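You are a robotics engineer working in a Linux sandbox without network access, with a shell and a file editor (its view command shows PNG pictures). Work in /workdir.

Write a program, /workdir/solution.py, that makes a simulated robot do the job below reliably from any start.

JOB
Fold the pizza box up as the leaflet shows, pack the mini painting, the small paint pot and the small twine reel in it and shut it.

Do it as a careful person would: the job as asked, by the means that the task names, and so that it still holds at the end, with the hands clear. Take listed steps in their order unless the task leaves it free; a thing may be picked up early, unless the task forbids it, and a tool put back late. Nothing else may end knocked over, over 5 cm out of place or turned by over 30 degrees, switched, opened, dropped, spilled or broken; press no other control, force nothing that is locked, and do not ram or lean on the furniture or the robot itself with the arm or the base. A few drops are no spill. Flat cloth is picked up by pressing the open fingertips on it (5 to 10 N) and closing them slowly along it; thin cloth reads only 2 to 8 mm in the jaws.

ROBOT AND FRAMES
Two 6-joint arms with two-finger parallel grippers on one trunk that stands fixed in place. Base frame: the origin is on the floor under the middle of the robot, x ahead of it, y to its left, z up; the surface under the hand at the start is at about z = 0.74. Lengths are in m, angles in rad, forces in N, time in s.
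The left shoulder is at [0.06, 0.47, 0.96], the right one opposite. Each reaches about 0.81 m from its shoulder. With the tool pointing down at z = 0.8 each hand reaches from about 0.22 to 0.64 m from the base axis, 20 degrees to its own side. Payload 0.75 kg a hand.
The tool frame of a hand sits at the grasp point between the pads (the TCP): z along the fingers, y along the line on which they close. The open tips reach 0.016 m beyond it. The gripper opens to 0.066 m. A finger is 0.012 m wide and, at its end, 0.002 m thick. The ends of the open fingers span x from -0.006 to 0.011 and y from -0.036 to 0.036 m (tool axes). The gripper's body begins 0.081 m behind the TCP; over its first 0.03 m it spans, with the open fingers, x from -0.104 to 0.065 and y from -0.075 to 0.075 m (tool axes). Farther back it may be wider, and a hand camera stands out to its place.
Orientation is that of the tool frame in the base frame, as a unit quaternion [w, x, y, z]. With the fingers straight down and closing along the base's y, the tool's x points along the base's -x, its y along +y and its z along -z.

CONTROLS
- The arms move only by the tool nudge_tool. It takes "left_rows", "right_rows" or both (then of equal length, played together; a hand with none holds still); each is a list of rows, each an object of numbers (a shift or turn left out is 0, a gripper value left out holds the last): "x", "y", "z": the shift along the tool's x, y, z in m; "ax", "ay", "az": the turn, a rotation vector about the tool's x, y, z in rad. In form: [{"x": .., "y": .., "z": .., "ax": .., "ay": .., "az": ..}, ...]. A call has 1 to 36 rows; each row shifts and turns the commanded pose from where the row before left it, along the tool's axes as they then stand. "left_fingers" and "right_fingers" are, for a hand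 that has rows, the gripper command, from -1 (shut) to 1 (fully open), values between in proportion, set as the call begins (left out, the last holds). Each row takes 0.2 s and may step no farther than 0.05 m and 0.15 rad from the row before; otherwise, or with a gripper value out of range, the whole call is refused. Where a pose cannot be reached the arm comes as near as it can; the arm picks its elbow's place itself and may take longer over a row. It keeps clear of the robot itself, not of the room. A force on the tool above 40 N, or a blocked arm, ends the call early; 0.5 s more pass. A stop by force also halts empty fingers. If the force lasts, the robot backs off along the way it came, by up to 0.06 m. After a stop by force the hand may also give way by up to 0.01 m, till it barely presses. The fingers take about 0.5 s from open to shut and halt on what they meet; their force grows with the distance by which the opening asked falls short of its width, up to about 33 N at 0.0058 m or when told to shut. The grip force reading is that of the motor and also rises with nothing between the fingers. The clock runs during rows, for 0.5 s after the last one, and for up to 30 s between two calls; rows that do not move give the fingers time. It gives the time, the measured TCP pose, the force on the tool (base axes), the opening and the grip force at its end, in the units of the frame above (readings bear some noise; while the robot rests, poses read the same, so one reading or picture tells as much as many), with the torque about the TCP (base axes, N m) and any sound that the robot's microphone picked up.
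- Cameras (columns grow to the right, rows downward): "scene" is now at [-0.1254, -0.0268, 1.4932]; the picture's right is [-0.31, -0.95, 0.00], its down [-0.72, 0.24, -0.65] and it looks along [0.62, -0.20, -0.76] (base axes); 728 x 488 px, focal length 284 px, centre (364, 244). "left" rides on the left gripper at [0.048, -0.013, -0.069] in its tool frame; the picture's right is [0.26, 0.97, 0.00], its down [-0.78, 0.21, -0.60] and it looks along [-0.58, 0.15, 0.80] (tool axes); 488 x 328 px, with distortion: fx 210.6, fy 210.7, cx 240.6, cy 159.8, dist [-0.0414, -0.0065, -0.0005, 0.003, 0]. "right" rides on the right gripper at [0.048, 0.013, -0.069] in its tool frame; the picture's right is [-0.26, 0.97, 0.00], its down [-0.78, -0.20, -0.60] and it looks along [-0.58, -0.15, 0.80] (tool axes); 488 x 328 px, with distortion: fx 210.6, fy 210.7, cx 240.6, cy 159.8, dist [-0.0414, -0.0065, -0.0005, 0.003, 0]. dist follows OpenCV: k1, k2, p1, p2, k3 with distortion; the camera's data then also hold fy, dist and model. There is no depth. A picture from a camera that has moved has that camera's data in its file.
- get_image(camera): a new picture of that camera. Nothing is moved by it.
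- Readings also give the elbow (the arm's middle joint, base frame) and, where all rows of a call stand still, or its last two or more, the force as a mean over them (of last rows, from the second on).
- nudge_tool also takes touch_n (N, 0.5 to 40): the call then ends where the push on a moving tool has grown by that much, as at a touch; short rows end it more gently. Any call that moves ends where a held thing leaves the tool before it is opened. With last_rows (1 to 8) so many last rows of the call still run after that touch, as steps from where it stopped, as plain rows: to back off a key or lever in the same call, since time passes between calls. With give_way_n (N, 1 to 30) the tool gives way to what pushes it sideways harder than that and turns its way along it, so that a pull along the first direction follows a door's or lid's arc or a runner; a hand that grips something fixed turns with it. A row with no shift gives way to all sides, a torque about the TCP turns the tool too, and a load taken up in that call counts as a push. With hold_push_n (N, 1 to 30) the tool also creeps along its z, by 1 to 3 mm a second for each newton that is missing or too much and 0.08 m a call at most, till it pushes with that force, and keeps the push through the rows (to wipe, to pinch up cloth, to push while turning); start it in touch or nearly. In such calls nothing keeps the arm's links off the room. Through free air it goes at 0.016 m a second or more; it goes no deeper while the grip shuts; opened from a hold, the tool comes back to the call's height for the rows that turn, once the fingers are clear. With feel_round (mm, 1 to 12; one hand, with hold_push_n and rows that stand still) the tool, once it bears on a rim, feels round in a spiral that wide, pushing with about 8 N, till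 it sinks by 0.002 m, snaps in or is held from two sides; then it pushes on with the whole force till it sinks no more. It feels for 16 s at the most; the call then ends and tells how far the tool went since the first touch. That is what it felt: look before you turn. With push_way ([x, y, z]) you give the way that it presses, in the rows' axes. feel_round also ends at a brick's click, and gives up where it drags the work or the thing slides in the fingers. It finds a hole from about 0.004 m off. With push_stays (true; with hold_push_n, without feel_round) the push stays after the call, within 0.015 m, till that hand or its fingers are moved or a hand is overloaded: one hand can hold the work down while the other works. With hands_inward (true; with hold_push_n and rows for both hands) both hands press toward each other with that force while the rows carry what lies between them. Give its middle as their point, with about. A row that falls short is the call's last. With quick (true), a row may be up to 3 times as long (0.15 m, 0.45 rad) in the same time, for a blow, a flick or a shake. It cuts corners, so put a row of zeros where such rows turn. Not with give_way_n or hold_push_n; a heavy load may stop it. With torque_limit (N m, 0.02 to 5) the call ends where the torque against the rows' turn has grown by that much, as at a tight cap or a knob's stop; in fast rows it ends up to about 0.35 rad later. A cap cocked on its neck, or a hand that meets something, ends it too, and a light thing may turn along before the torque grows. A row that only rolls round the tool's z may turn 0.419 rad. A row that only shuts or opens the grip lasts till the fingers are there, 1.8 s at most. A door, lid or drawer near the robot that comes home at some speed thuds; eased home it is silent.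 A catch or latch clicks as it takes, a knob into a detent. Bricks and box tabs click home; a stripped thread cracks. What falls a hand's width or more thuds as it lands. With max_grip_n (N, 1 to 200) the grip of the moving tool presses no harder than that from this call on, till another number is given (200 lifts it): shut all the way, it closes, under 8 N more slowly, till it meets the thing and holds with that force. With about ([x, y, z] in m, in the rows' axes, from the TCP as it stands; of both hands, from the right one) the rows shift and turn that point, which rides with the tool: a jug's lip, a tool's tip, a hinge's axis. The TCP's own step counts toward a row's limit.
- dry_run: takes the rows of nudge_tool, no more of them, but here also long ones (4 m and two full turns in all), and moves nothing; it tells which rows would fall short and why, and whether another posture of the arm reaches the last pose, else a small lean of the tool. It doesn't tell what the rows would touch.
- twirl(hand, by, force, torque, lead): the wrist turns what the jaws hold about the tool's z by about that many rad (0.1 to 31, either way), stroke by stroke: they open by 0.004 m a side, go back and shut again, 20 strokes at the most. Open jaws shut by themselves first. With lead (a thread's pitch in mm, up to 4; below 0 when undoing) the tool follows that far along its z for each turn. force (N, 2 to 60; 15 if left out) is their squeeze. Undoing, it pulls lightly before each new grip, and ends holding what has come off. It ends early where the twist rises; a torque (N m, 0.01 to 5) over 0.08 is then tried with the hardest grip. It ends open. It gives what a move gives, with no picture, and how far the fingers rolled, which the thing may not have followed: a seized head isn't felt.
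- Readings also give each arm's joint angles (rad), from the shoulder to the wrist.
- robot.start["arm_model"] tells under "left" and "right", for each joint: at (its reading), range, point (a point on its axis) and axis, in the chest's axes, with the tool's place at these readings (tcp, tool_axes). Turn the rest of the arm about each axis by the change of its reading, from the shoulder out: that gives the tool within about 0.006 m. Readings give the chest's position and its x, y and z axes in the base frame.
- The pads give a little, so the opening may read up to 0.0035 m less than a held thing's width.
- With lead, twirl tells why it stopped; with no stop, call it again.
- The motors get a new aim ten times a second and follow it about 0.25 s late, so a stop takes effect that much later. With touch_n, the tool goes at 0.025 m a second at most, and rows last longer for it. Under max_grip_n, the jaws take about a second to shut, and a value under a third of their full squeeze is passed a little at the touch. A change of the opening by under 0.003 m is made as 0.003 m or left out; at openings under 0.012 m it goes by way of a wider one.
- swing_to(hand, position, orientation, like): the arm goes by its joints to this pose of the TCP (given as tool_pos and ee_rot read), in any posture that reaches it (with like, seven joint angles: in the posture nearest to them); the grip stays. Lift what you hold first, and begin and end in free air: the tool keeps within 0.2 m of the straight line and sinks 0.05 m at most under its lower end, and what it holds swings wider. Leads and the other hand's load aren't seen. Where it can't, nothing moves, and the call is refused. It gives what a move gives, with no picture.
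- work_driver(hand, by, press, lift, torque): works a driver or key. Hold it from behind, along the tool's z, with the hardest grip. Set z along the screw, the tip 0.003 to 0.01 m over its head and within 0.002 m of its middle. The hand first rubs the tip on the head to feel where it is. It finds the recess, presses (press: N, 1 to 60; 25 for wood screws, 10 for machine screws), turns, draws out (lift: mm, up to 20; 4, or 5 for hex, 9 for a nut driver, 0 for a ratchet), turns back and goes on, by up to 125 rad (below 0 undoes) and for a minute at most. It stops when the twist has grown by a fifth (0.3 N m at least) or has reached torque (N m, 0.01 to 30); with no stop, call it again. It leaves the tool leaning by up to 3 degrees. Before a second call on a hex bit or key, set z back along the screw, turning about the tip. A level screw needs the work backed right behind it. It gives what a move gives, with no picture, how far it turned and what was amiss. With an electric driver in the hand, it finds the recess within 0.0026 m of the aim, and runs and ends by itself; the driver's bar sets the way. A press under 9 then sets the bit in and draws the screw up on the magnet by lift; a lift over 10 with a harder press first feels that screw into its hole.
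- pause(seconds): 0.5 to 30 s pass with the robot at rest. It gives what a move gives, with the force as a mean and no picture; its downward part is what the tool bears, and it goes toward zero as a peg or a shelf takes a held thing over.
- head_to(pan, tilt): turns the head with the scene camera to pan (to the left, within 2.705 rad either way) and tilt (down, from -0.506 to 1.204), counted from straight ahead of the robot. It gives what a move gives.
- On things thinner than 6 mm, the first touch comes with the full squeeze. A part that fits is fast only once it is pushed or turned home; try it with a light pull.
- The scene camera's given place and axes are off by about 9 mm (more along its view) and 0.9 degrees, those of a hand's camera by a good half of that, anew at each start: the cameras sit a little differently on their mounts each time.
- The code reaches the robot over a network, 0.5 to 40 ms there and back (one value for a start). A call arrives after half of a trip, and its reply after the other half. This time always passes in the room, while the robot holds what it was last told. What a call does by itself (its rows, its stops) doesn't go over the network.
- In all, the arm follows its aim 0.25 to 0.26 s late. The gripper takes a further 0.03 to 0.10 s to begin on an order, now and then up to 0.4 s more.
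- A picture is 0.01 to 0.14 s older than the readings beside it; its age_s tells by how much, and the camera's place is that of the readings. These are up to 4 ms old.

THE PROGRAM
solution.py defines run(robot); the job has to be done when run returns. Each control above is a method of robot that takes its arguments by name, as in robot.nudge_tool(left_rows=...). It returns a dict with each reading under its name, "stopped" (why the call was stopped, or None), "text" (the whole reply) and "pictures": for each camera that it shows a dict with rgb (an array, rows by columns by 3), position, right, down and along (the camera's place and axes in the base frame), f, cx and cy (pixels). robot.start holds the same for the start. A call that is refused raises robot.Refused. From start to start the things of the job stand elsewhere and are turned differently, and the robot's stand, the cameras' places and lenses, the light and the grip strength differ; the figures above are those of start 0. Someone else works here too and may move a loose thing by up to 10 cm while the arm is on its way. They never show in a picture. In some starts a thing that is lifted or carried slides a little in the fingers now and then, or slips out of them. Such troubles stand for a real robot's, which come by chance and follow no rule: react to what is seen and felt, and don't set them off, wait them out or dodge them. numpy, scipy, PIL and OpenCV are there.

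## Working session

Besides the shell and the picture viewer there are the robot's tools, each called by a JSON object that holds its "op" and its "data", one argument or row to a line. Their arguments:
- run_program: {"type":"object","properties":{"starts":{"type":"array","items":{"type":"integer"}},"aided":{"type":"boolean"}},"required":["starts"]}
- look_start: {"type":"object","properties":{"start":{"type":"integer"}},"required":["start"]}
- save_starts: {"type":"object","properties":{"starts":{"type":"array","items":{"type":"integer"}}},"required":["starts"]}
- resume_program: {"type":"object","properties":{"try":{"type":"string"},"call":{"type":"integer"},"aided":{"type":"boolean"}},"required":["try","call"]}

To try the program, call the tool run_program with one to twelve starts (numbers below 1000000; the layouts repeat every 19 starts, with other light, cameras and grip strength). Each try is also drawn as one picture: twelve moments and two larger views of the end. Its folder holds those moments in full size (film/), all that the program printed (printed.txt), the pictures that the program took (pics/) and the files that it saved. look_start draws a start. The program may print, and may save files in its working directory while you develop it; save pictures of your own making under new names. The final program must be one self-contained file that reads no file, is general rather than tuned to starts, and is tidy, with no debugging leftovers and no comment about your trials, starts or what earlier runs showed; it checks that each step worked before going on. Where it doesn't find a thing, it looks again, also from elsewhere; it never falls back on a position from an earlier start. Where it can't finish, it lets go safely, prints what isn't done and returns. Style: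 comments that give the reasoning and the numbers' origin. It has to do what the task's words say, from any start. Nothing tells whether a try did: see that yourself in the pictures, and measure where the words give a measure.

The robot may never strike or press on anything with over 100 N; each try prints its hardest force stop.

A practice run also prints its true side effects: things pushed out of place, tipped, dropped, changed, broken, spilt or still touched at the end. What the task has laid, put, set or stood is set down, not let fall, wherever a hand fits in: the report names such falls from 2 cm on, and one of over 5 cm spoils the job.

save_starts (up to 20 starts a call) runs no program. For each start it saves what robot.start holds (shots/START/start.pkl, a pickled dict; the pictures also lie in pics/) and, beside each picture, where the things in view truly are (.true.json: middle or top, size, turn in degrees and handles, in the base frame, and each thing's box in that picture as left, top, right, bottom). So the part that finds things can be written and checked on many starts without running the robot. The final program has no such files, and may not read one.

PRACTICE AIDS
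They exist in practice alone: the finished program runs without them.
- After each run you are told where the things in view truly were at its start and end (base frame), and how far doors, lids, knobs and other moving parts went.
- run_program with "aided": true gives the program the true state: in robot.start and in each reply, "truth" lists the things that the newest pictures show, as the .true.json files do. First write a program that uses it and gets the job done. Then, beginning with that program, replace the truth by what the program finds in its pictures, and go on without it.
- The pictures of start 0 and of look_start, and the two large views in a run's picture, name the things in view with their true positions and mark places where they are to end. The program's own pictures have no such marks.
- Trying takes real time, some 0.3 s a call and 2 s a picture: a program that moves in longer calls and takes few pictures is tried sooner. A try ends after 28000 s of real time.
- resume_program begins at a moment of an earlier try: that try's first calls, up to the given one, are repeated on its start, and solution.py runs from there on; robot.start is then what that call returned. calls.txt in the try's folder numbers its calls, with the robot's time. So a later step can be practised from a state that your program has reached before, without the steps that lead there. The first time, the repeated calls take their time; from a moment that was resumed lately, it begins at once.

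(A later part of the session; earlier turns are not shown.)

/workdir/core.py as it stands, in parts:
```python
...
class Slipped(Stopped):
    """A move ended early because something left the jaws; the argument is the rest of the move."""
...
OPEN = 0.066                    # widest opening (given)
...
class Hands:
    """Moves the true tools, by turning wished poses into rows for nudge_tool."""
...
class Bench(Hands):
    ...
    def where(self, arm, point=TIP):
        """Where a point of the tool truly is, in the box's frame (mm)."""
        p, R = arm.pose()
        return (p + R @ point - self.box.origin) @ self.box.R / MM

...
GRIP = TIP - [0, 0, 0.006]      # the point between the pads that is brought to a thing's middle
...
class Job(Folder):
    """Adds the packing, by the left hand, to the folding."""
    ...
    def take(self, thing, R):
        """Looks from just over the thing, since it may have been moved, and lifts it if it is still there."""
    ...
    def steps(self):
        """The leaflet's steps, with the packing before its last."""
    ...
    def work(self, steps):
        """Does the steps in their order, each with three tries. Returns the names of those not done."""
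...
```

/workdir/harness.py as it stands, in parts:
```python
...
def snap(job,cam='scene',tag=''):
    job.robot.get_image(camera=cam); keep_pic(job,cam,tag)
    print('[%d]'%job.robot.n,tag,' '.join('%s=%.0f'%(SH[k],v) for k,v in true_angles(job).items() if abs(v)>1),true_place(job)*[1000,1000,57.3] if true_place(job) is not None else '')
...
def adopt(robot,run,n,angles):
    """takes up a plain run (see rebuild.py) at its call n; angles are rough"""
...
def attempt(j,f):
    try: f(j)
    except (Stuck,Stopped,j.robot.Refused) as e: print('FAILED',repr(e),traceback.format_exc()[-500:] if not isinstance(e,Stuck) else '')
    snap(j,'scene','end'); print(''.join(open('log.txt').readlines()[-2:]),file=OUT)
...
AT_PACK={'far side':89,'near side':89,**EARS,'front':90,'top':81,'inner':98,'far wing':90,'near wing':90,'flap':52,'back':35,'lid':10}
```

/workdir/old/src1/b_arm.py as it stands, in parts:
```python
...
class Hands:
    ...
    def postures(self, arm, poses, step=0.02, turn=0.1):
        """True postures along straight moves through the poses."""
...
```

```bash
cd /workdir && d=runs/134_start953 && ls $d $d/film && cat $d/printed.txt && python3 - <<'E'
import glob,cv2
f=sorted(glob.glob('runs/134_start953/pics/*_scene.png'),key=lambda s:int(s.split('/')[-1].split('_')[0]))[-1]
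im=cv2.imread(f); cv2.imwrite('tmp/e953.png',cv2.resize(im,None,fx=2,fy=2,interpolation=cv2.INTER_CUBIC))
E
cat src/g_pack.py
```

```text
runs/134_start953:
calls.txt
film
film.png
pics
printed.txt
solution.py

runs/134_start953/film:
00_0s.png
01_611s.png
02_784s.png
03_1035s.png
04_1138s.png
05_1271s.png
06_1281s.png
07_1334s.png
08_1348s.png
09_1387s.png
10_1412s.png
11_1466s.png
Done after 86 s: finding the blank
Done after 219 s: the far side wall
Done after 438 s: the near side wall
Done after 497 s: the near back ear
Done after 532 s: the far back ear
Done after 591 s: the far front ear
Done after 648 s: the near front ear
Done after 702 s: the front wall
Done after 824 s: the inner wall
Done after 968 s: the far wing
Done after 1098 s: the near wing
Done after 1180 s: the flap
Done after 1271 s: the back wall
Done after 1379 s: the packing
Done after 1466 s: shutting the lid
The box is folded, packed and shut.


# ---------------------------------------------------------------- packing

def edge_directions(rgb):
    """Twice the direction across the edge at each pixel, as a complex number.

    Its length is 1 on a clear edge, and a half where the brightness changes by 2 % a pixel."""
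    level = cv2.GaussianBlur(np.log(rgb + 0.05), (0, 0), 0.8)
    slope = np.nan_to_num(np.gradient(level, axis=0) + 1j * np.gradient(level, axis=1))
    return (slope ** 2).mean(-1) / ((np.abs(slope) ** 2).mean(-1) + 0.02 ** 2)


class Thing:
    """Something to pack. Seen from above it is a rectangle of `half` its length and width, or a disc of `radius`.

    looks(rgb) gives where its colour shows, and a measure that is higher on it than round it by 1 or
    more; with `sides` that goes for its side faces too. spot is its place in the box (mm)."""

    def __init__(self, name, height, spot, looks, sides=True, half=(0.0, 0.0), radius=0.0):
        self.name, self.height, self.spot, self.looks, self.sides = name, height, spot, looks, sides
        self.half, self.radius = np.array(half), radius
        self.across = 2 * (half[1] + radius)
        if radius:
            self.normals = circle(1.0)
            self.outline = self.normals * radius
        else:
            self.normals = np.repeat([[1, 0], [0, 1], [-1, 0], [0, -1]], 8, axis=0)
            along = np.tile(np.linspace(-0.8, 0.8, 8), 4)[:, None]
            self.outline = (self.normals + along * self.normals[:, ::-1]) * half
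        self.place = None       # x, y and turn
        self.fallen = False

    def find(self, shot, camera, near, reach):
        """Slides its outline over a top view within `reach` m of `near`. Tells whether it was found."""
        cell, top = 0.002 if shot.name == "scene" else 0.001, TABLE + CARD + self.height
        n, pad = int(reach / cell), int(0.1 / cell)
        steps = np.arange(-n - pad, n + pad + 1) * cell
        rgb = level_view(shot.rgb, camera, near[0] + steps, near[1] + steps, top)
        (coloured, view), edges = self.looks(rgb), edge_directions(rgb)
        foot = camera.on_level(camera.project(np.r_[near[:2], TABLE + CARD]), top)[0, :2] - near[:2]
        foot = np.clip(foot, -0.035, 0.035) * self.sides
        turns = np.radians([0] if self.radius else range(0, 180, 4))
        scores = np.zeros((len(turns), 2 * n + 1, 2 * n + 1), np.float32)

        def slid(image, point):
            i, j = np.round(point / cell).astype(int) + pad
            return image[i:, j:][:2 * n + 1, :2 * n + 1]

        # A sheen can take a thing's colour away, but not its edges: both count.
        for score, turn in zip(scores, rot_z(turns)[:, :2, :2]):
            for point, normal in zip(self.outline @ turn.T, self.normals @ turn.T):
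                inner, outer = (slid(view, point + foot * (normal @ foot > 0) + k * cell * normal) for k in (-2, 2))
                along = (slid(edges, point) * complex(*normal).conjugate() ** 2).real
                score += (0.3 * np.nan_to_num(np.clip(inner - outer, -1, 1)) + 0.7 * along) / len(self.outline)
        scores *= cv2.blur(coloured.astype(np.float32), (int(0.036 / cell),) * 2)[pad:-pad, pad:-pad] > 0.03
        if scores.max() < 0.5:      # the things score 0.6 and more, what else is on the table about 0.3
            return False
        # The best fit is a plateau some cells wide: take its middle.
        best = np.argwhere(scores > scores.max() - 0.05)
        best = best[np.abs(best - np.unravel_index(scores.argmax(), scores.shape))[:, 1:].max(1) < 6]
        turn = np.angle(np.exp(2j * turns[best[:, 0]]).sum()) / 2
        self.place = np.r_[near[:2] + (best[:, 1:].mean(0) - n) * cell, turn]
        return True

    def room_at(self, points):
        aside = np.linalg.norm(np.maximum(np.abs(local(points, self.place)) - self.half, 0), axis=-1) - self.radius
        return np.maximum(aside, points[..., 2] - TABLE - CARD - self.height)

    def lies_in(self, box):
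        """Whether it is in the box with room for the wings at its sides and the flap at its front."""
        u, v = local(self.outline @ rot_z(self.place[2])[:2, :2].T + self.place[:2], box.place).T / MM
        return np.abs(u).max() < 76 and -86 < v.min() and v.max() < 72


def dark_blue(rgb):
    """Half of the painting is blue; the rest is as grey as the tray, but less than half as light."""
    tint = tint_of(rgb)
    return tint < -0.16, np.clip(8 * (0.45 - rgb[..., 0]), 0, 1.3) * (tint < 0.03) + np.clip(-5 * tint, -0.7, 1.3)


def white(rgb):
    """The pot's top is whiter than whatever it stands on, if only by a tenth on the table."""
    return (rgb[..., 2] > 0.8) & (tint_of(rgb) < CARD_TINT), 14 * np.maximum(rgb[..., 2], 0.55)


def orange(rgb):
    redder = tint_of(rgb[..., [0, 2, 1]])       # than green: the reel 0.35, card 0.06
    return redder > 0.2, np.clip(8 * redder, 0, 2.4)


def things_to_pack():
    """The spots leave room for the fingers between the things, and for wings and flap round them."""
    return [Thing("mini painting", 0.017, (-30, -38), dark_blue, half=(0.035, 0.025)),
            Thing("small paint pot", 0.021, (39, -27), white, sides=False, radius=0.0225),
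            Thing("small twine reel", 0.020, (10, 43), orange, radius=0.022)]


GRIP = TIP - [0, 0, 0.006]      # the point between the pads that is brought to a thing's middle
GRIP_HEIGHT = 14                # mm over the table: the fingertips then clear the tray's floor by 4 mm
LEANS = np.radians(np.arange(0, 41, 8))


def holding(turn, lean):
    """A tool whose fingers point down and `lean` toward `turn`, closing on a level line."""
    return rot_z(turn) @ rot_y(-lean) @ DOWN


class Job(Folder):
    """Adds the packing, by the left hand, to the folding."""

    def __init__(self, robot):
        super().__init__(robot)
        self.things = things_to_pack()

    def locate(self, thing):
        """Finds a thing with the scene camera, and failing that with the hand's from round where it was."""
        near = self.room.tray if thing.place is None else thing.place
        for reach in (0.15, 0.4):
            if thing.find(*self.from_above(), near, reach):
                return
            for arm in self.arms.values():
                self.park(arm)
        arm = self.left
        for middle, step in itertools.product((near, self.box.place), np.r_[[[0, 0]], circle(0.07)[::8]]):
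            at = np.r_[middle[:2] + step, TABLE + 0.15]
            R = holding(np.arctan2(*(at - arm.shoulder)[1::-1]), 0.5)
            q = arm.inverse(at, R)
            if arm.ease(q) > 0 and self.clearance(arm, [q])[0] > 0.02:
                self.travel(arm, q, OPEN)
                if self.find_from_hand(thing, at, 0.12):
                    return
        raise Stuck("the %s is not found" % thing.name)

    def find_from_hand(self, thing, near, reach):
        shot = self.shot("left")
        return thing.find(shot, self.left.camera(shot.joints + self.left.offsets), near, reach)

    def room_to_hold(self, thing, place, turns):
        """The room that the hand has when it holds a thing at a place, for each of the turns and LEANS."""
        arm, R = self.left, holding(turns[:, None], LEANS)
        p = np.r_[place[:2], TABLE + GRIP_HEIGHT * MM] - R @ GRIP
        q = arm.inverse(p, R)
        hull = arm.hull(q, OPEN)
        uv, z = local(hull, self.box.place), hull[..., 2] - TABLE
        inside = np.abs(local(place, self.box.place)).max() < 0.09
        walls = np.maximum(0.088 - np.abs(uv).max(-1) if inside else np.abs(uv).max(-1) - 0.098, z - 0.052)
        lid = 0.8 * (uv[..., 1] + 0.1 + 0.7 * z)        # it rises behind the box at some 50 degrees
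        rooms = [walls, lid, self.room.room_at(hull, tray=False)]
        rooms += [other.room_at(hull) for other in self.things if other is not thing]
        ease = np.minimum(arm.ease(q), arm.ease(arm.inverse(p + UP * (HOVER - GRIP_HEIGHT) * MM, R)))
        return np.minimum(np.min(rooms, axis=(0, -1)), ease * EASE_AS_LENGTH)

    def plan_holds(self, thing):
        """The hand's orientation for taking a thing and its Pose for setting it down.

        Where it can, the hand leans the same for both, so that the thing comes down level."""
        ways = np.radians(np.arange(0, 360, 15 if thing.radius else 180))
        spot = self.box.origin + self.box.R @ np.r_[thing.spot, 0] * MM
        take = self.room_to_hold(thing, thing.place, thing.place[2] + ways)
        put = self.room_to_hold(thing, spot, self.box.place[2] + np.pi / 2 + ways)
        a, b = take.max(0)[:, None], put.max(0)[None]
        merit = np.minimum(np.minimum(a, b), 0.015) + 0.02 * (a + b) - 0.03 * np.abs(LEANS[:, None] - LEANS)
        i, j = np.unravel_index(merit.argmax(), merit.shape)
        return (holding(thing.place[2] + ways[take[:, i].argmax()], LEANS[i]),
                Pose((*thing.spot, GRIP_HEIGHT - 1), holding(np.pi / 2 + ways[put[:, j].argmax()], LEANS[j]), GRIP))

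    def holds(self, thing):
        return abs(self.left.width - thing.across) < 0.007

    def take(self, thing, R):
        """Looks from just over the thing, since it may have been moved, and lifts it if it is still there."""
        arm = self.left

        def over(z, back=0.0):
            """Drawn `back` along the fingers, the hand has the thing in its camera's view."""
            return np.r_[thing.place[:2], TABLE + z * MM] - R @ (GRIP + [0, 0, back / -R[2, 2]]), R

        turn = thing.place[2]
        self.travel(arm, arm.reach(*over(HOVER)), OPEN)
        for z, back in ((GRIP_HEIGHT + 15, 0.05), (GRIP_HEIGHT + 10, 0.025)):
            self.move(arm, [over(z, back)] * 2)
            if not self.find_from_hand(thing, thing.place, 0.025) or abs(wrap(2 * (thing.place[2] - turn))) > 0.5:
                return
        self.move(arm, [over(GRIP_HEIGHT, 0.025)] + [over(GRIP_HEIGHT)] * 2, step=0.007)
        self.grip(arm, 0.0, max_grip_n=16)
        self.grip(arm, 0.0)
        if self.holds(thing):
            self.carrying, thing.fallen = True, True    # till it has been set down
            self.move(arm, [over(HOVER)])

    def set_down(self, thing, pose):
        arm = self.left
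        self.approach(arm, pose, None)
        self.follow(arm, [pose.at_height(pose.at[2] + 8)], step=0.008)
        # It may have slid in the fingers: go on a little, with a light push.
        self.push(arm, [pose.but(force=-UP * 1.5)] + [pose.but(pose.at - 3 * UP, -UP * 3)] * 2)
        thing.fallen = not self.holds(thing)
        thing.place = np.r_[(self.box.origin + self.box.R @ pose.at * MM)[:2], 0]

    def let_go(self, thing):
        """Opens a little and lifts the hand; a thing that is still in the air is lowered first."""
        arm = self.left
        self.carrying = False
        if thing.fallen and self.holds(thing):
            p, R = arm.pose()
            with contextlib.suppress(Stopped):
                self.move(arm, [(np.r_[p[:2], TABLE + GRIP_HEIGHT * MM + (R @ -GRIP)[2]], R)], step=0.005, touch_n=15)
        if thing.fallen:
            thing.place = np.r_[arm.pose()[0][:2], 0]
        width = min(OPEN, max(arm.width, thing.across) + 0.014)
        with contextlib.suppress(Stopped):
            self.grip(arm, width, max_grip_n=200)
        self.withdraw(arm, width)

    def pack(self):
        """Puts the things in, in the order named, till one look shows all of them in the box."""
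        spots = [Pose((*thing.spot, GRIP_HEIGHT), holding(np.radians(-75), LEANS[2 + (thing.spot[1] < 0)]), GRIP)
                 for thing in self.things]
        for _ in range(16):
            for arm in self.arms.values():
                self.park(arm)
            self.look()
            for thing in self.things:
                self.locate(thing)
            left_over = [thing for thing in self.things if thing.fallen or not thing.lies_in(self.box)]
            if not left_over:
                return
            if self.make_room([[(self.left, spots)]]):
                continue
            thing = left_over[0]
            R, pose = self.plan_holds(thing)
            try:
                with contextlib.suppress(Stopped):
                    self.take(thing, R)
                for _ in range(3):      # a stop on the way does no harm as long as it is still in the jaws
                    if self.carrying and thing.fallen and self.holds(thing):
                        with contextlib.suppress(Stopped):
                            self.set_down(thing, pose)
            finally:
                self.let_go(thing)
        raise Stuck("the %s is not in the box" % left_over[0].name)

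    def steps(self):
        """The leaflet's steps, with the packing before its last."""
        return [("finding the blank", self.survey),
                # A side wall that leans out lifts its ears, and these then stand in the way of the roll.
                ("the far side wall", lambda: self.fold_up("far side", 83)),
                ("the near side wall", lambda: self.fold_up("near side", 83)),
                ("the near back ear", lambda: self.fold_ear("near", "back")),
                ("the far back ear", lambda: self.fold_ear("far", "back")),
                ("the far front ear", lambda: self.fold_ear("far", "front")),
                ("the near front ear", lambda: self.fold_ear("near", "front")),
                ("the front wall", self.raise_front),
                ("the inner wall", self.roll_front),
                # The wings have to stand upright to go in. The flap has to stay well short of that, to hold the lid.
                ("the far wing", lambda: self.fold_up("far wing", 85)),
                ("the near wing", lambda: self.fold_up("near wing", 85)),
                ("the flap", lambda: self.fold_up("flap", 44, 125)),
                ("the back wall", self.raise_back),
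                ("the packing", self.pack),
                ("shutting the lid", self.shut_lid)]

    def stand_clear(self):
        self.pinned = None
        for arm in self.arms.values():
            with contextlib.suppress(Stuck, Stopped, self.robot.Refused):
                if arm.pose()[0][2] < TABLE + HOVER * MM:
                    self.withdraw(arm, max(arm.width, 0.04))
                if self.room:
                    self.park(arm)

    def work(self, steps):
        """Does the steps in their order, each with three tries. Returns the names of those not done."""
        for k, (name, step) in enumerate(steps):
            for attempt in range(3):
                try:
                    if attempt and self.scene_error is not None:
                        self.look()
                    step()
                    print("Done after %.0f s: %s" % (self.time, name))
                    break
                except (Stuck, Stopped, self.robot.Refused) as trouble:
                    print("Trouble with %s: %s" % (name, trouble))
                    self.stand_clear()
            else:
                return [name for name, _ in steps[k:]]
        self.stand_clear()
        return []


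def run(robot):
    job = Job(robot)
    undone = job.work(job.steps())
    print("Not done: " + ", ".join(undone) if undone else "The box is folded, packed and shut.")
```

View /workdir/tmp/e953.png

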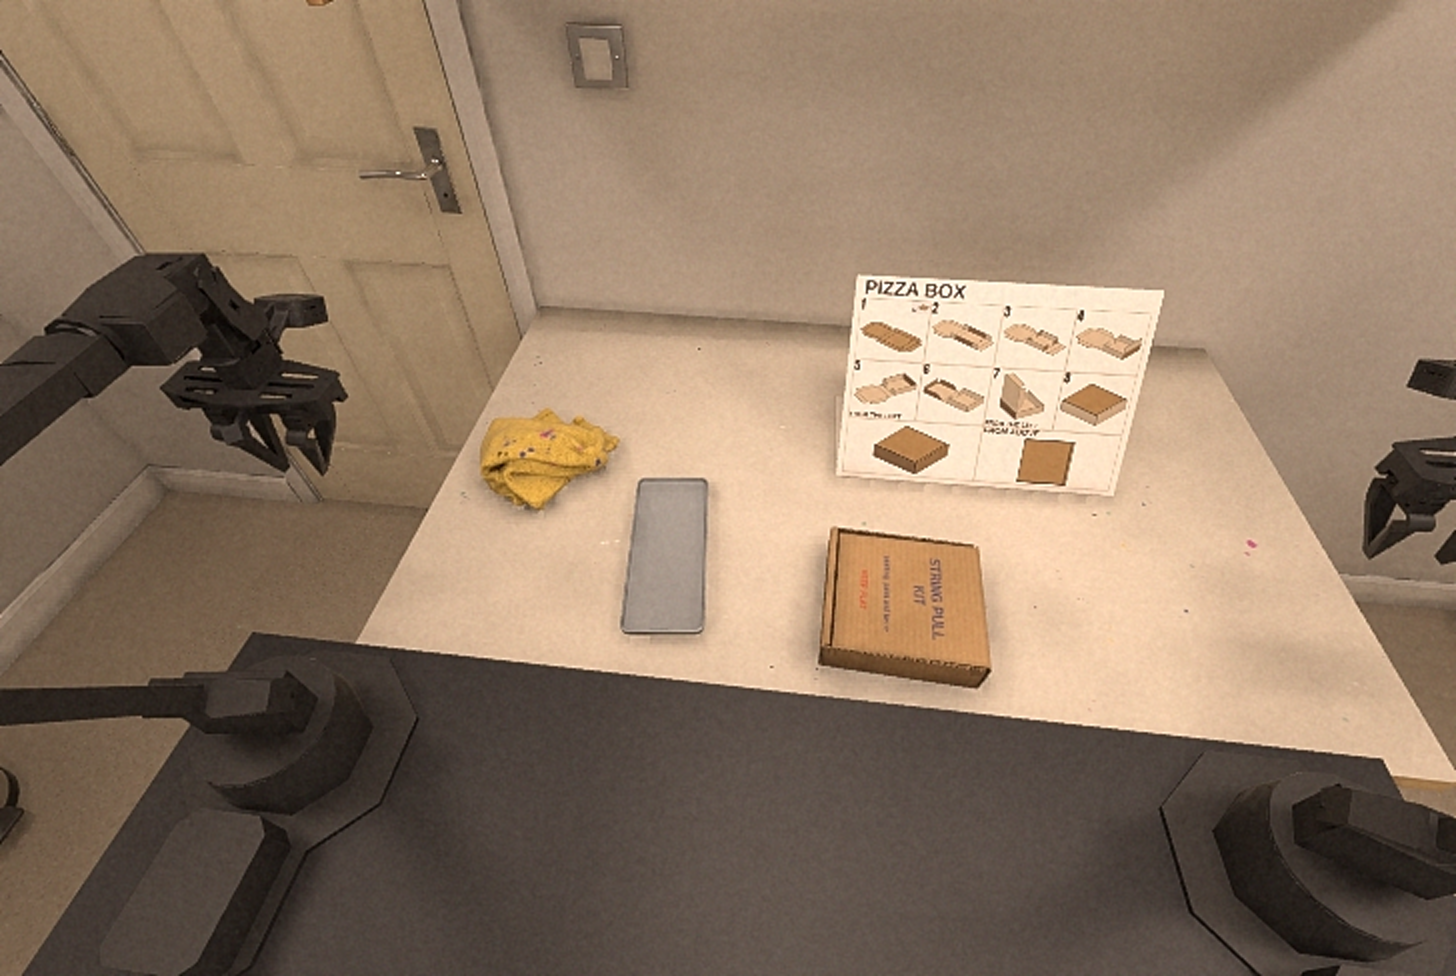

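```bash
cd /workdir && cat src/e_job.py
```

```text
# ---------------------------------------------------------------- working on the box

PARK = {"left": np.array([0.28, 0.50, 1.03]), "right": np.array([0.28, -0.55, 1.03])}  # out of the scene's view
HOVER = 80              # mm from the table to the fingertips, between two moves; the walls are 51 high
EASE_AS_LENGTH = 0.06   # m of room that count as much as 1 rad of a joint's ease
ROOMY, AMPLE = 0.008, 0.022     # room with which the box is left where it is, and beyond which more is no gain
U, V = np.eye(3)[:2]


class Pose:
    """A hand's pose in the box's frame: the tool's `point` lies `at` (mm) and pushes with `force` (N)."""

    def __init__(self, at, R, point=TIP, force=(0, 0, 0), width=OPEN):
        self.at, self.R, self.point = np.array(at, float), R, point
        self.force, self.width = np.array(force, float), width

    def but(self, at=None, force=(0, 0, 0)):
        return Pose(self.at if at is None else at, self.R, self.point, force, self.width)

    def at_height(self, z):
        return self.but(np.r_[self.at[:2], z])

    def hover(self):
        return self.at_height(max(self.at[2], HOVER))

    def tool(self, place):
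        """The tool's (p, R) with the box at a place, or at each of many."""
        turn = rot_z(place[..., 2])
        origin = np.stack([place[..., 0], place[..., 1], np.full(place.shape[:-1], TABLE)], -1)
        return origin + turn @ (self.at * MM - self.R @ self.point), turn @ self.R


def blended(poses, step):
    """The Poses after the first, with more of them in between, so that they lie `step` m apart at most."""
    path = []
    for a, b in zip(poses, poses[1:]):
        steps = between((a.at * MM, a.R), (b.at * MM, b.R), step)
        for k, (_, R) in enumerate(steps, 1):
            at, point, force = (x + (y - x) * k / len(steps)
                                for x, y in ((a.at, b.at), (a.point, b.point), (a.force, b.force)))
            path.append(Pose(at, R, point, force, b.width))
    return path


def leaning(toward_u, toward_v, closing):
    """A tool that points down while its body leans by so many degrees toward u and v."""
    return tool_axes(-np.r_[np.tan(np.radians([toward_u, toward_v])), 1], np.array(closing, float))


class Bench(Hands):
    """Knows where the box is, moves it where there is room, and brings the hands to it."""

    def __init__(self, robot):
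        super().__init__(robot)
        self.left, self.right = self.arms["left"], self.arms["right"]
        self.box = self.room = self.scene_error = None
        self.looked = None      # the arm that looked last, and its posture then
        self.pinned = None      # the arm that holds the box down, and the posture in which it does
        self.doubts = []        # the states that the creases worked on may be in, till they have been seen
        self.carrying = False

    # ---- finding out

    def from_above(self):
        shot = self.shot("scene")
        return shot, shot.given.moved(self.scene_error)

    def find_things(self):
        """Finds the flat blank and what stands round it; turns the head until all of it is seen."""
        for aside in (None, 0.0, -0.35, 0.35):
            if aside is not None:
                self.note(self.robot.head_to(pan=aside, tilt=0.9))
            above = self.shot("scene")
            self.box, fit = find_box(above, above.given, [Box([0.4, -0.1, 0])], np.arange(-60, 61, 2), 0.35)
            self.room = Room(above, above.given, self.box)
            if fit > 0.45 and self.room.tray is not None and self.room.leaflet is not None:
                return above
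        raise Stuck("the blank, the tray and the leaflet were not all found")

    def survey_postures(self, arm, count):
        """Postures, as unlike as can be, from which the arm's camera sees much of the blank."""
        outline = self.box.points(EDGES[0][::4], EDGES[2][::4])
        found = []
        for turn, lean, way, x, y, z in itertools.product(
                np.radians(range(-120, 121, 60)), (0.15, 0.55), np.radians(range(0, 360, 60)),
                (0.31, 0.38), self.box.place[1] + np.array([-0.12, 0.04, 0.2]), (0.84, 0.9)):
            p = np.array([x, y, z])
            R = rot(lean * np.array([np.cos(way), np.sin(way), 0])) @ rot_z(turn) @ DOWN
            q = arm.inverse(p, R)
            # As long as the arm's errors are unknown, it needs 4 cm of room.
            if arm.ease(q) < 0.1 or abs(q[3]) > 1.0 or self.room.room_at(arm.hull(q, OPEN)).min() < 0.04:
                continue
            camera = arm.given_camera.carried(p, R)
            at = camera.project(outline)
            lowest = np.where(np.abs(at[:, 0] - 240) < 80, 310, 130)    # the fingers fill the lower corners
            seen = (at > 10).all(1) & (at[:, 0] < 478) & (at[:, 1] < lowest)
            found.append((np.sum(seen / np.linalg.norm(outline - camera.t, axis=1)), q))
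        found.sort(key=lambda entry: -entry[0])
        good = [q for _, q in found[:max(count * 4, len(found) // 4)]]
        chosen = good[:1]
        while len(chosen) < min(count, len(good)):
            chosen.append(max(good, key=lambda q: min(np.linalg.norm((q - c) * [2, 1, 1, 2, 2, 0.5])
                                                      for c in chosen)))
        return sorted(chosen, key=lambda q: q[5])

    def survey(self):
        """Finds the blank, and measures on it the errors of the cameras and of the joint readings."""
        for arm in self.arms.values():
            self.swing(arm, PARK[arm.name], DOWN)
        for _ in range(3):
            above = self.find_things()
            camera, _ = fit_camera_to_box(above, above.given, self.box, (6, 3, 2))
            views = self.views_of_blank(self.right) + self.views_of_blank(self.left)
            again = self.shot("scene")
            good, bad = Matches(again, camera, self.box, 2).tally(camera, self.box)
            if bad > 0.5 * good:
                continue        # someone has moved the blank meanwhile
            if min(sum(shot.name == name for shot, _ in views) for name in HANDS) < 3:
                continue
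            self.scene_error, self.box, misfit = calibrate(self.arms, above, camera, self.box, views)
            room = Room(*self.from_above(), self.box)
            if misfit < 0.6 and room.tray is not None and room.leaflet is not None:
                self.room = room
                for arm in self.arms.values():
                    arm.correct(arm.usual_offsets)
                return
        raise Stuck("the cameras could not be measured on the blank")

    def views_of_blank(self, arm):
        shots, views = [], []
        for q in self.survey_postures(arm, 7):
            self.travel(arm, q, OPEN)
            shots.append(self.shot(arm.name))
        self.park(arm)
        arm.mount = fit_mount(arm, shots)
        for shot in shots:
            fits = [fit_camera_to_box(shot, arm.camera(shot.joints).moved(np.r_[0, 0, 0, 0, 0, turn]), self.box,
                                      (30, 16, 8, 4, 2)) for turn in (0, -0.07, 0.07)]
            camera, agreeing = max(fits, key=lambda fit: fit[1])
            if agreeing > 60:
                views.append((shot, camera))
        return views

    def look(self, arm=None, guesses=()):
        """Measures the box anew, and with an arm's camera that arm's errors in its present posture."""
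        self.doubts = list(guesses) or self.doubts
        for _ in range(3):
            above, camera = self.from_above()
            box, play, share = track(self.box, above, camera, self.doubts, arm, arm and self.shot(arm.name))
            if share > 0.6:
                self.box, self.doubts = box, []
                if arm:
                    arm.correct(arm.usual_offsets + play)
                self.looked = (arm, arm.goal) if arm else None
                return
            for each in self.arms.values():     # look again with nothing in the way
                self.park(each)
            arm = None
        raise Stuck("the box is not as it should look")

    # ---- moving the hands

    def play(self, arm, postures, width=None, **options):
        """Card that springs out of the jaws ends a call, and the other hand's push: both are taken up again."""
        self.looked = None
        for _ in range(4):
            try:
                return super().play(arm, postures, width, **options)
            except Slipped as slip:
                if self.carrying:
                    raise
                postures = slip.args[0]
                if self.pinned and self.pinned[0] is not arm:
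                    super().play(*self.pinned)
        raise Stopped("the card keeps springing out of the jaws")

    def other(self, arm):
        return self.left if arm is self.right else self.right

    def clearance(self, arm, postures):
        """The least room that the hand has in each of the postures."""
        hull = arm.hull(np.array(postures), OPEN)
        room = np.minimum(self.room.room_at(hull), hull[..., 2] - TABLE)
        other, card = self.other(arm), self.box.cloud()
        for points, radius, below in ((other.hull(other.goal, OPEN), 0.035, False),
                                      (card[card[:, 2] > TABLE + 0.01], 0.02, True)):
            apart = hull[:, :, None] - points
            if below:       # the hand is not to pass under any card either
                gap = np.maximum(np.linalg.norm(apart[..., :2], axis=-1) - radius, apart[..., 2])
            else:
                gap = np.linalg.norm(apart, axis=-1) - radius
            room = np.minimum(room, gap.min(-1, initial=1.0))
        return room.min(-1)

    def travel(self, arm, q, width=None):
        """By the joints to a posture in free air, on a way lifted as far as is needed."""
        if arm.lost:
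            with contextlib.suppress(self.robot.Refused):       # close to something: then at the next stop
                self.swing(arm, *arm.forward(arm.joints + arm.lag(arm.joints, 0)))
        needed = min(0.015, *self.clearance(arm, [arm.goal, q])) - 0.002
        ways = []
        for lift in (0.0, 0.03, 0.06, 0.1, 0.15):
            stops = [arm.goal, q]
            for end in stops[:2] if lift else ():
                p, R = arm.forward(end)
                raised = arm.inverse(p + lift * (UP + 0.3 * unit(PARK[arm.name] - p)), R)
                stops.insert(-1, raised if arm.ease(raised) > -0.1 and abs(raised - end).max() < 1.5 else end)
            path = []
            for a, b in zip(stops, stops[1:]):
                n = int(max(1, np.ceil(np.abs((b - a) / [1, 1, 1, 1.6, 1.6, 2]).max() / 0.06)))
                path += [a + (b - a) * i / n for i in range(1, n + 1)]
            ways.append((self.clearance(arm, path).min(), path))
            if ways[-1][0] >= needed:
                break
        self.play(arm, max(ways, key=lambda way: way[0])[1] + [q], width)

    def park(self, arm):
        q = arm.inverse(PARK[arm.name], DOWN)
        if np.abs(q - arm.goal).max() > 0.1:
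            self.travel(arm, q)

    def follow(self, arm, poses, width=None, step=0.012, **options):
        """Straight moves through Poses."""
        self.move(arm, [pose.tool(self.box.place) for pose in poses], width, step, **options)

    def push(self, arm, poses, width=None, most=32, **options):
        """A row for each of the Poses, with its force. Returns the postures."""
        postures, q = [], arm.goal
        for pose in poses:
            p, R = pose.tool(self.box.place)
            postures.append(arm.pressing(p + R @ pose.point, R, pose.point, self.box.R @ pose.force, q, most))
            q = postures[-1][0]
        self.play(arm, postures, width, **options)
        return postures

    def insist(self, arm, poses):
        """Pushes through the Poses, and leans on harder by what the soft joints then fall short of the last."""
        q, strain = self.push(arm, poses + poses[-1:])[-1]
        for _ in range(3):
            short = (poses[-1].at - self.where(arm, poses[-1].point)) @ unit(poses[-1].force)
            if short < 1.5 or arm.force > 27:
                break
            strain = strain + 0.8 * (q - arm.joints - arm.offsets)
            self.play(arm, [(q, strain)] * 2)
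        return q, strain

    def where(self, arm, point=TIP):
        """Where a point of the tool truly is, in the box's frame (mm)."""
        p, R = arm.pose()
        return (p + R @ point - self.box.origin) @ self.box.R / MM

    def hold_down(self, arm, pose, force):
        """Pins the card to the table with the shut fingertips."""
        self.follow(arm, [pose.at_height(9)], 0.0, max_grip_n=200)
        self.push(arm, [pose.but(force=-UP * f) for f in (2, 5, 9)])
        pose = self.landed(arm, pose, pose.at[2] + 1.5)
        self.pinned = arm, self.push(arm, [pose.but(force=-UP * f) for f in (0.7 * force, force)], most=29)

    def clamp(self, arm, pose, force):
        """Takes a side wall, which may lean outward, between the pads and stands it upright."""
        name = "far side" if pose.at[0] > 0 else "near side"
        astride = pose.but(pose.at + np.sign(pose.at[0]) * U * 35 * cosd(self.box[name]))
        self.follow(arm, [astride.hover(), astride], pose.width)
        self.follow(arm, [pose, pose], 0.0, max_grip_n=force)

    def landed(self, arm, pose, highest):
        """The pose moved to where its point has come down, which from now on counts as where it was sent.

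        Against a fingertip that sticks the arm is stiff, some 8 N a mm: pushes have to start from there."""
        at = self.where(arm, pose.point)
        pose = pose.but(np.r_[at[:2], min(at[2], highest)])
        arm.goal = arm.reach(*pose.tool(self.box.place))
        return pose

    def withdraw(self, arm, width=None, height=HOVER + 15):
        """Lifts the hand out, whatever it may brush against."""
        if self.pinned and self.pinned[0] is arm:
            self.pinned = None
        arm.lost = True     # rows are relative, so their errors add up; a few mm would take most of a push away
        for _ in range(3):
            p, R = arm.forward(arm.goal)
            rise = max(0.01, TABLE + height * MM - p[2])
            with contextlib.suppress(Stopped):
                return self.move(arm, [(p + UP * 0.003, R), (p + UP * rise, R)], width, max_grip_n=200)
            width = OPEN        # it may have caught hold of something

    # ---- placing the box

    def room_for(self, work, places):
        """The least room (m) that the work [(arm, Poses)] has with the box at each of the places."""
        least = np.full(len(places), 1.0)
        for arm, poses in work:
            q = None
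            for pose in poses:
                before, q = q, arm.inverse(*pose.tool(places))
                if before is not None:      # the tool cannot roll through its stop
                    q[:, 5] = before[:, 5] + wrap(q[:, 5] - before[:, 5])
                hull, commanded = arm.hull(q, pose.width), arm.hull(q - arm.offsets, pose.width)
                room = np.minimum(self.room.room_at(hull), self.room.from_plate(commanded))
                room = np.where(hull[..., 2] < TABLE + 0.004, np.minimum(room, self.room.on_table(hull)), room)
                least = np.minimum(least, np.minimum(room.min(-1), arm.ease(q) * EASE_AS_LENGTH))
        return least

    def room_for_box(self, places, drift=np.zeros(3)):
        points = (self.box.points(EDGES[0][::9], EDGES[2][::9]) - self.box.origin) @ self.box.R + drift
        origins = np.c_[places[:, :2], [TABLE] * len(places)]
        points = points @ np.swapaxes(rot_z(places[:, 2]), -1, -2) + origins[:, None]
        return np.minimum(self.room.room_at(points).min(-1), self.room.on_table(places) - 0.08)

    def handles(self):
        """An arm, and poses in which it can move the box: clamping a side wall, else pressing on the bottom."""
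        # The right arm would have to reach over a lid that stands upright.
        arm, v = (self.left, 25) if self.box["back"] + self.box["lid"] > 70 else (self.right, 0)
        clamps = [Pose((s * 91.6, v, 28), leaning(0, -arm.sign * lean, closing), width=0.045)
                  for s, name in ((1, "far side"), (-1, "near side")) if self.box[name] > 65
                  for lean in (10, 25) for closing in (U, -U)]
        return arm, clamps or [Pose((u, 0, 3), leaning(0, lean, closing), force=-15 * UP, width=0.0)
                               for u in (-40, 0, 50) for lean in (0, -20) for closing in (V, U)]

    def better_place(self, works, drift, least):
        """An arm, its handle and a place to bring the box to, where a work has more than `least` room."""
        here, (arm, handles) = self.box.place, self.handles()
        turns = here[2:] if handles[0].force.any() else np.radians(np.arange(-28, 29, 4))  # pressing only slides it
        places = np.array(list(itertools.product(np.arange(0.28, 0.53, 0.008), np.arange(-0.28, 0.03, 0.012), turns)))
        room = np.minimum(self.room_for_box(places, drift) + ROOMY, AMPLE)
        places, room = places[room > least], room[room > least]
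        room = np.minimum(room, np.max([self.room_for(work, places) for work in works], axis=0))
        way = np.linalg.norm((places - here) * [1, 1, 0.2], axis=1)
        for k in np.argsort(0.04 * way - room)[:200]:
            path = np.linspace(here, places[k], 9)
            passing = self.room_for_box(path)
            if room[k] > least and passing.min() > min(passing[0], 0.003) - 0.002:
                grips = [self.room_for([(arm, [handle, handle.hover()])], path).min() for handle in handles]
                if max(grips) > 0:
                    return arm, handles[np.argmax(np.minimum(grips, 0.015))], places[k]
        return None

    def shift(self, arm, handle, place):
        pressing = handle.force.any()
        self.park(self.other(arm))
        self.approach(arm, handle, handle.width)
        places = np.linspace(self.box.place, place, 12)[1:]
        try:
            if pressing:
                # The fingers grip the card better (0.55) than the card grips the table (0.35).
                self.hold_down(arm, handle, -handle.force[2])
                force = handle.force - 0.35 * handle.force[2] * unit(np.r_[place[:2] - self.box.place[:2], 0])
                postures = [arm.pressing(p + R @ TIP, R, TIP, force, arm.goal) for p, R in map(handle.tool, places)]
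                self.play(arm, postures + postures[-1:])
            else:
                self.clamp(arm, handle, 20)
                self.move(arm, list(map(handle.tool, places)), step=0.02)
                self.grip(arm, 0.04, max_grip_n=200)
            self.box = Box(place, self.box.angles)
        except Stopped:
            self.box = Box((self.box.place + place) / 2, self.box.angles)
        self.withdraw(arm, None if pressing else 0.04)
        self.look()

    def approach(self, arm, pose, width):
        """Brings the hand over a pose and looks from there, unless it has just done that."""
        q = arm.reach(*pose.hover().tool(self.box.place))
        if not (self.looked and self.looked[0] is arm and np.abs(q - self.looked[1]).max() < 0.2):
            self.travel(arm, q, width)
            self.look(arm)
        self.travel(arm, arm.reach(*pose.hover().tool(self.box.place)), width)

    def rooms(self, works, drift):
        here = self.box.place[None]
        return np.minimum([self.room_for(work, here)[0] for work in works], self.room_for_box(here, drift)[0] + ROOMY)

    def make_room(self, works, drift=np.zeros(3)):
        """Moves the box if none of the works [(arm, Poses)] has room enough. Tells whether it did.

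        drift is how the work may push the box along."""
        room = self.rooms(works, drift).max()
        move = room < ROOMY and self.better_place(works, drift, room + 0.004)
        if not move or (np.abs(move[2] - self.box.place) < (0.007, 0.007, 0.04)).all():     # it is set down no better
            return False
        self.shift(*move)
        return True

    def prepare(self, works, drift=np.zeros(3)):
        """Makes room for one of the works and brings its hands over their first poses. Returns its number."""
        for attempt in range(7):
            if attempt < 4 and self.make_room(works, drift):
                continue
            room = self.rooms(works, drift)
            if room.max() < -0.012:
                raise Stuck("there is no room to work in")
            chosen = int(np.argmax(np.minimum(room, AMPLE)))
            first = {}
            for arm, poses in works[chosen]:
                first.setdefault(arm, poses[0])
            for arm in self.arms.values():
                if arm not in first:
                    self.park(arm)
            for arm, pose in first.items():
                self.approach(arm, pose, pose.width)
            if self.rooms(works, drift)[chosen] > min(room[chosen], ROOMY) - 0.004:     # else it has been moved
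                return chosen
        raise Stuck("the box does not stay where it is put")
```

```bash
cd /workdir && sed -n '/^class Stuck/,/^class Arm/p' src/b_arm.py | head -60; sed -n '/^class Hands/,$p' src/b_arm.py; cat rebuild.py; grep -n "Done after" runs/134_start953/printed.txt | tail -3; awk 'NR<4' runs/134_start953/calls.txt; grep -n -E " 12[67][0-9]\.[0-9]" runs/134_start953/calls.txt | cut -c1-120 | head -30
```

```text
class Hands:
    """Moves the true tools, by turning wished poses into rows for nudge_tool."""

    def __init__(self, robot):
        self.robot = robot
        self.arms = {name: Arm(name, robot.start) for name in HANDS}
        self.heard, self.time = "", 0.0

    def note(self, reply):
        for arm in self.arms.values():
            arm.read(reply)
        self.heard += reply["text"]
        self.time = reply["time"]
        return reply

    def shot(self, name):
        picture = self.robot.get_image(camera=name)["pictures"][name]
        arm = self.arms.get(name)
        return Shot(name, picture, arm.joints.copy(), arm.width) if arm else Shot(name, picture)

    def swing(self, arm, p, R):
        """The one move to an absolute pose: afterwards the commanded pose is known exactly."""
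        x, y, z, w = Rotation.from_matrix(R).as_quat()
        q = arm.inverse(p, R)
        like = [arm.sign * q[0], q[1], 0.0, q[2], arm.sign * q[3], q[4], arm.sign * q[5]]
        self.note(self.robot.swing_to(hand=arm.name, position=p.tolist(), orientation=[w, x, y, z],
                                      like=[float(a) for a in like]))
        arm.aim, arm.goal, arm.lost = q, arm.joints + arm.offsets, False

    def rows(self, arm, postures):
        """Rows that take the true joints through the postures, each a q or a (q, strain); and whose each row is."""
        p0, R0 = arm.forward(arm.aim)
        rows, owners = [], []
        for k, q in enumerate(postures):
            q, strain = q if isinstance(q, tuple) else (q, np.zeros(6))
            arm.heading = arm.new_heading(q - arm.goal)
            arm.goal = q
            arm.aim = q + strain - arm.offsets + arm.lag(q, arm.heading)
            for p, R in between((p0, R0), arm.forward(arm.aim), 0.048, 0.145):
                values = np.r_[R0.T @ (p - p0), rotvec(R0.T @ R)]
                rows.append(dict(zip(("x", "y", "z", "ax", "ay", "az"), values.tolist())))
                owners.append(k)
                p0, R0 = p, R
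        return rows, owners

    def play(self, arm, postures, width=None, **options):
        """Takes an arm through true postures; width is an opening set at the start."""
        rows, owners = self.rows(arm, postures)
        if width is not None:
            options[arm.name + "_fingers"] = float(np.clip(2 * width / OPEN - 1, -1, 1))
        for first in range(0, len(rows), 36):
            reply = self.note(self.robot.nudge_tool(**{arm.name + "_rows": rows[first:first + 36]}, **options))
            # What a row falls short by is dropped from the command, and a stop resets both hands'.
            arm.lost |= "out of reach" in reply["text"]
            if reply["stopped"]:
                for each in self.arms.values():
                    each.aim, each.goal = each.joints + each.lag(each.joints, 0), each.joints + each.offsets
                    each.heading, each.lost = np.zeros(6), True
                if "left the tool" not in reply["stopped"]:
                    raise Stopped(reply["stopped"])
                row = re.search(r"in row (\d+)", reply["stopped"])
                raise Slipped(postures[owners[min(first + int(row[1]), len(rows)) - 1 if row else -1]:])

    def move(self, arm, poses, width=None, step=0.012, turn=0.1, **options):
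        """Straight moves through poses (p, R), `step` m and `turn` rad a row."""
        path = [arm.forward(arm.goal)]
        for pose in poses:
            path += between(path[-1], pose, step, turn)
        self.play(arm, [arm.reach(*pose) for pose in path[1:]], width, **options)

    def grip(self, arm, width, **options):
        """Sets the opening and gives the fingers the second that they may need."""
        self.play(arm, [arm.goal] * 3, width, **options)
"""rebuild.py run: redo the survey of a plain run offline -> runs/run/survey.pkl"""
import sys,glob,json,pickle,cv2,numpy as np
from core import *
def pic(f):
    p=json.load(open(f[:-4]+'.json')); p['rgb']=cv2.imread(f)[...,::-1].copy(); return p
class R: pass
class Off(Job):
    def play(s,arm,postures,width=None,**k):
        q=postures[-1]; arm.goal=q[0] if isinstance(q,tuple) else q
    def swing(s,arm,p,R): arm.goal=arm.inverse(p,R)
    def shot(s,name):
        f=s.F.pop(0); assert name in f,(name,f); p=pic(f); arm=s.arms.get(name)
        if not arm: return Shot(name,p)
        c=Camera.of(p); R=c.R@arm.given_camera.R.T
        return Shot(name,p,arm.inverse(c.t-R@arm.given_camera.t,R),OPEN)
for run in sys.argv[1:]:
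    r=R(); r.start=pickle.load(open('shots/%d/start.pkl'%(int(run.split('start')[1])%19),'rb'))
    j=Off(r)
    for n,a in j.arms.items(): a.given_camera.lens=Camera.of(pic(f'runs/{run}/pics/000_{n}.png')).lens
    j.F=[f for f in sorted(glob.glob(f'runs/{run}/pics/*.png'),key=lambda f:int(f.split('/')[-1].split('_')[0])) if int(f.split('/')[-1].split('_')[0])]
    j.survey(); del j.F; j.robot=None
    print(run,j.box.place,[np.round(a.offsets,3) for a in j.arms.values()],[np.round(a.given_camera.t,4) for a in j.arms.values()])
    pickle.dump((0,{k:[t.place for t in v] if k=='things' else v for k,v in j.__dict__.items()}),open(f'runs/{run}/survey.pkl','wb'))
13:Done after 1271 s: the back wall
14:Done after 1379 s: the packing
15:Done after 1466 s: shutting the lid
1 1.7 s swing_to
2 3.9 s swing_to
3 3.9 s get_image
899:899 1261.0 s nudge_tool
900:900 1267.9 s nudge_tool
901:901 1268.8 s nudge_tool
902:902 1271.0 s nudge_tool
903:903 1271.0 s get_image
904:904 1272.7 s swing_to
905:905 1277.3 s nudge_tool
906:906 1278.0 s swing_to
```

```bash
cd /workdir && grep -l adopt runs/*/solution.py | tail -2 | xargs tail -n 30; python3 rebuild.py 134_start953 134_start961 134_start967; for s in 961 967; do t=$(grep "back wall" runs/134_start$s/printed.txt | sed 's/.*after \([0-9]*\) s.*/\1/'); echo $s $t; awk -v t=$t '$2>t-1.5 && $2<t+1' runs/134_start$s/calls.txt; done
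```

```text
==> runs/131_start570/solution.py <==
import sys; sys.path.insert(0,'/workdir')
from harness import *
def run(robot):
    j=adopt(robot,'129_start570',631,{'far side':89,'near side':89,**EARS,'front':90,'top':81,'inner':98,'far wing':36})
    verbose_pinch('far wing')
    attempt(j,limited(2,S['fw']))

==> runs/132_start570/solution.py <==
import sys; sys.path.insert(0,'/workdir')
from harness import *
def run(robot):
    j=adopt(robot,'129_start570',631,{'far side':89,'near side':89,**EARS,'front':90,'top':81,'inner':98,'far wing':36})
    verbose_pinch('far wing')
    fold=Pinch.fold
    def once(p,a,u): Pinch.fold=fold; p.land(28,0,66,17)
    Pinch.fold=once
    attempt(j,limited(4,S['fw']))
134_start953 [ 0.41099341 -0.15504261  0.14383719] [array([-0.025, -0.004, -0.006,  0.029,  0.012, -0.052]), array([-0.029, -0.001, -0.005,  0.058,  0.071,  0.014])] [array([ 0.048 , -0.0115, -0.0698]), array([ 0.0478,  0.0127, -0.0686])]
134_start961 [ 0.39004886 -0.25707099  0.46855026] [array([ 0.   ,  0.002,  0.   ,  0.011, -0.018, -0.033]), array([ 0.004,  0.003, -0.008, -0.009, -0.023,  0.066])] [array([ 0.0482, -0.0114, -0.0701]), array([ 0.0479,  0.0129, -0.0681])]
134_start967 [ 0.31255265 -0.05608096 -0.21260547] [array([ 0.008,  0.002, -0.003, -0.002,  0.007,  0.03 ]), array([-0.001, -0.006, -0.002,  0.02 , -0.009,  0.078])] [array([ 0.0484, -0.0121, -0.0699]), array([ 0.0482,  0.0128, -0.0683])]
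961 1193
835 1192.6 s nudge_tool
836 1192.7 s get_image
967 1114
799 1113.6 s nudge_tool
800 1113.7 s get_image
```

```bash
cd /workdir && cat > drop.py <<'E'
"""practice only: lets a carried thing go on purpose, to test the picking up again"""
from harness import *
import harness
AT={1271:('134_start953',903),1193:('134_start961',836),1114:('134_start967',800)}
def staged(robot,plan,lid=True):
    run,n=AT[round(robot.start['time'])]
    j=adopt(robot,run,n,AT_PACK)
    play=Hands.play; take=Job.take; now=[None,0]
    def take_(j,t,R): now[:]=[t.name.split()[-1],0]; return take(j,t,R)
    def play_(s,arm,postures,width=None,**k):
        if s.carrying and arm is s.left and plan.get(now[0]):
            now[1]+=1; which,share=plan[now[0]][0]
            if now[1]==which:
                plan[now[0]].pop(0); m=max(1,int(len(postures)*share))
                play(s,arm,postures[:m],width,**k)
                print('[%d] DROP'%s.robot.n,now[0],'at',s.where(arm,GRIP))
                play(s,arm,[arm.goal]*3,OPEN); play(s,arm,[arm.goal]*2,0.0)
                snap(s,'scene','dropped'); print('   ',{t['name'].split()[-1]:(t['centre'],t.get('tilt')) for t in s.robot.fresh.values() if t['name'].split()[-1]==now[0]})
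                arm.lost=True
                raise Slipped(postures[m:] or postures[-1:])
        return play(s,arm,postures,width,**k)
    Hands.play=play_; Job.take=take_
    def rest(j):
        print('UNDONE',j.work(j.steps()[-2:None if lid else -1]))
    attempt(j,rest)
E
cat > solution.py <<'E'
import sys; sys.path.insert(0,'/workdir')
from drop import *
def run(robot):
    staged(robot,{'painting':[(1,0.7)],'pot':[(2,0.5)],'reel':[(2,1.0)]})
E
```

```text
(no output)
```

{"op": "resume_program", "data": {
  "try": "134_start953",
  "call": 903,
  "aided": true
}}

```text
start 953: the program ran to its end; ended at 2110 s after 574 calls; force stops 5, the hardest at 41 N; side effects: kit paint was dropped, not set down; small paint pot was let fall 5 cm into its place; picture: runs/135_start953/film.png
truly, at the start (base frame, m): pizza box middle [0.418, -0.153, 0.741], turned -171.0 degrees; mini painting middle [0.332, 0.159, 0.752], turned 97.0 degrees; pizza box inside top [0.418, -0.154, 0.743], turned -171.0 degrees; small paint pot middle [0.421, 0.169, 0.754], turned 97.0 degrees; small twine reel middle [0.499, 0.178, 0.754], turned 97.0 degrees; kit tray middle [0.411, 0.168, 0.745], turned 97.0 degrees; pizza box right side middle [0.304, -0.171, 0.741], turned to 0.0 degrees (shut 90.0, open 0.0); pizza box right front ear middle [0.285, -0.05, 0.741], turned to -0.0 degrees (shut 90.0, open 0.0); pizza box front wall middle [0.399, -0.033, 0.741], turned to -0.0 degrees (shut 90.0, open 0.0); pizza box wall top middle [0.395, -0.006, 0.741], turned to -0.0 degrees (shut 90.0, open 0.0); pizza box inner wall middle [0.391, 0.02, 0.741], turned to 0.0 degrees (shut 90.0, open 0.0); pizza box right back ear middle [0.322, -0.289, 0.741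], turned to 0.0 degrees (shut 90.0, open 0.0); pizza box back wall middle [0.437, -0.272, 0.741], turned to -0.0 degrees (shut 90.0, open 0.0); pizza box left side middle [0.532, -0.135, 0.741], turned to 0.0 degrees (shut 90.0, open 0.0); pizza box left front ear middle [0.513, -0.014, 0.741], turned to -0.0 degrees (shut 90.0, open 0.0); pizza box left back ear middle [0.551, -0.254, 0.741], turned to 0.0 degrees (shut 90.0, open 0.0)
truly, at the end (base frame, m): pizza box middle [0.345, -0.054, 0.741], turned 173.0 degrees; mini painting middle [0.307, -0.081, 0.751], turned 173.0 degrees; pizza box inside top [0.344, -0.056, 0.743], turned 173.0 degrees; small paint pot middle [0.479, 0.06, 0.762], turned -87.0 degrees; small twine reel middle [0.499, 0.178, 0.754], turned 97.0 degrees; pizza box lid flap middle [0.313, -0.32, 0.91], turned to 60.5 degrees (shut 90.0, open 0.0); pizza box lid middle [0.32, -0.257, 0.83], turned to 8.3 degrees (shut 90.0, open 0.0); pizza box left lid wing middle [0.407, -0.257, 0.846], turned to 92.3 degrees (shut 90.0, open 0.0); pizza box right lid wing middle [0.236, -0.237, 0.846], turned to 93.7 degrees (shut 90.0, open 0.0); yellow t-shirt middle [0.565, 0.405, 0.762], its own corners (two of the hem, then the upper outer ends) [[0.616, 0.428, 0.743], [0.561, 0.399, 0.742], [0.533, 0.467, 0.741], [0.609, 0.29, 0.741]], the middle of its top edge [0.52, 0.37, 0.742], 22% lying open
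truly, parts that move: pizza box right side turns from 90 (shut) to 0 (open) degrees: 0 at the start, 0 to 146.2 on the way, 88.6 at the end; pizza box right front ear turns from 90 (shut) to 0 (open) degrees: -0 at the start, -27.3 to 166.9 on the way, 89.6 at the end; pizza box front wall turns from 90 (shut) to 0 (open) degrees: -0 at the start, -0.1 to 91.6 on the way, 89.5 at the end; pizza box wall top turns from 90 (shut) to 0 (open) degrees: -0 at the start, -0.2 to 96.9 on the way, 79.2 at the end; pizza box inner wall turns from 90 (shut) to 0 (open) degrees: 0 at the start, 0 to 109.7 on the way, 99.7 at the end; pizza box right back ear turns from 90 (shut) to 0 (open) degrees: 0 at the start, -27.3 to 172 on the way, 90 at the end; pizza box back wall turns from 90 (shut) to 0 (open) degrees: -0 at the start, -0.9 to 90.5 on the way, 33.9 at the end; pizza box left side turns from 90 (shut) to 0 (open) degrees: 0 at the start, 0 to 148.2 on the way, 88.7 at the end
UNDONE ['the packing', 'shutting the lid']
[1477] end fS=89 nS=89 fFE=90 nFE=90 fBE=90 nBE=90 F=90 T=79 I=100 B=34 L=8 fW=92 nW=94 P=60 [345. -54.  -7.]
```

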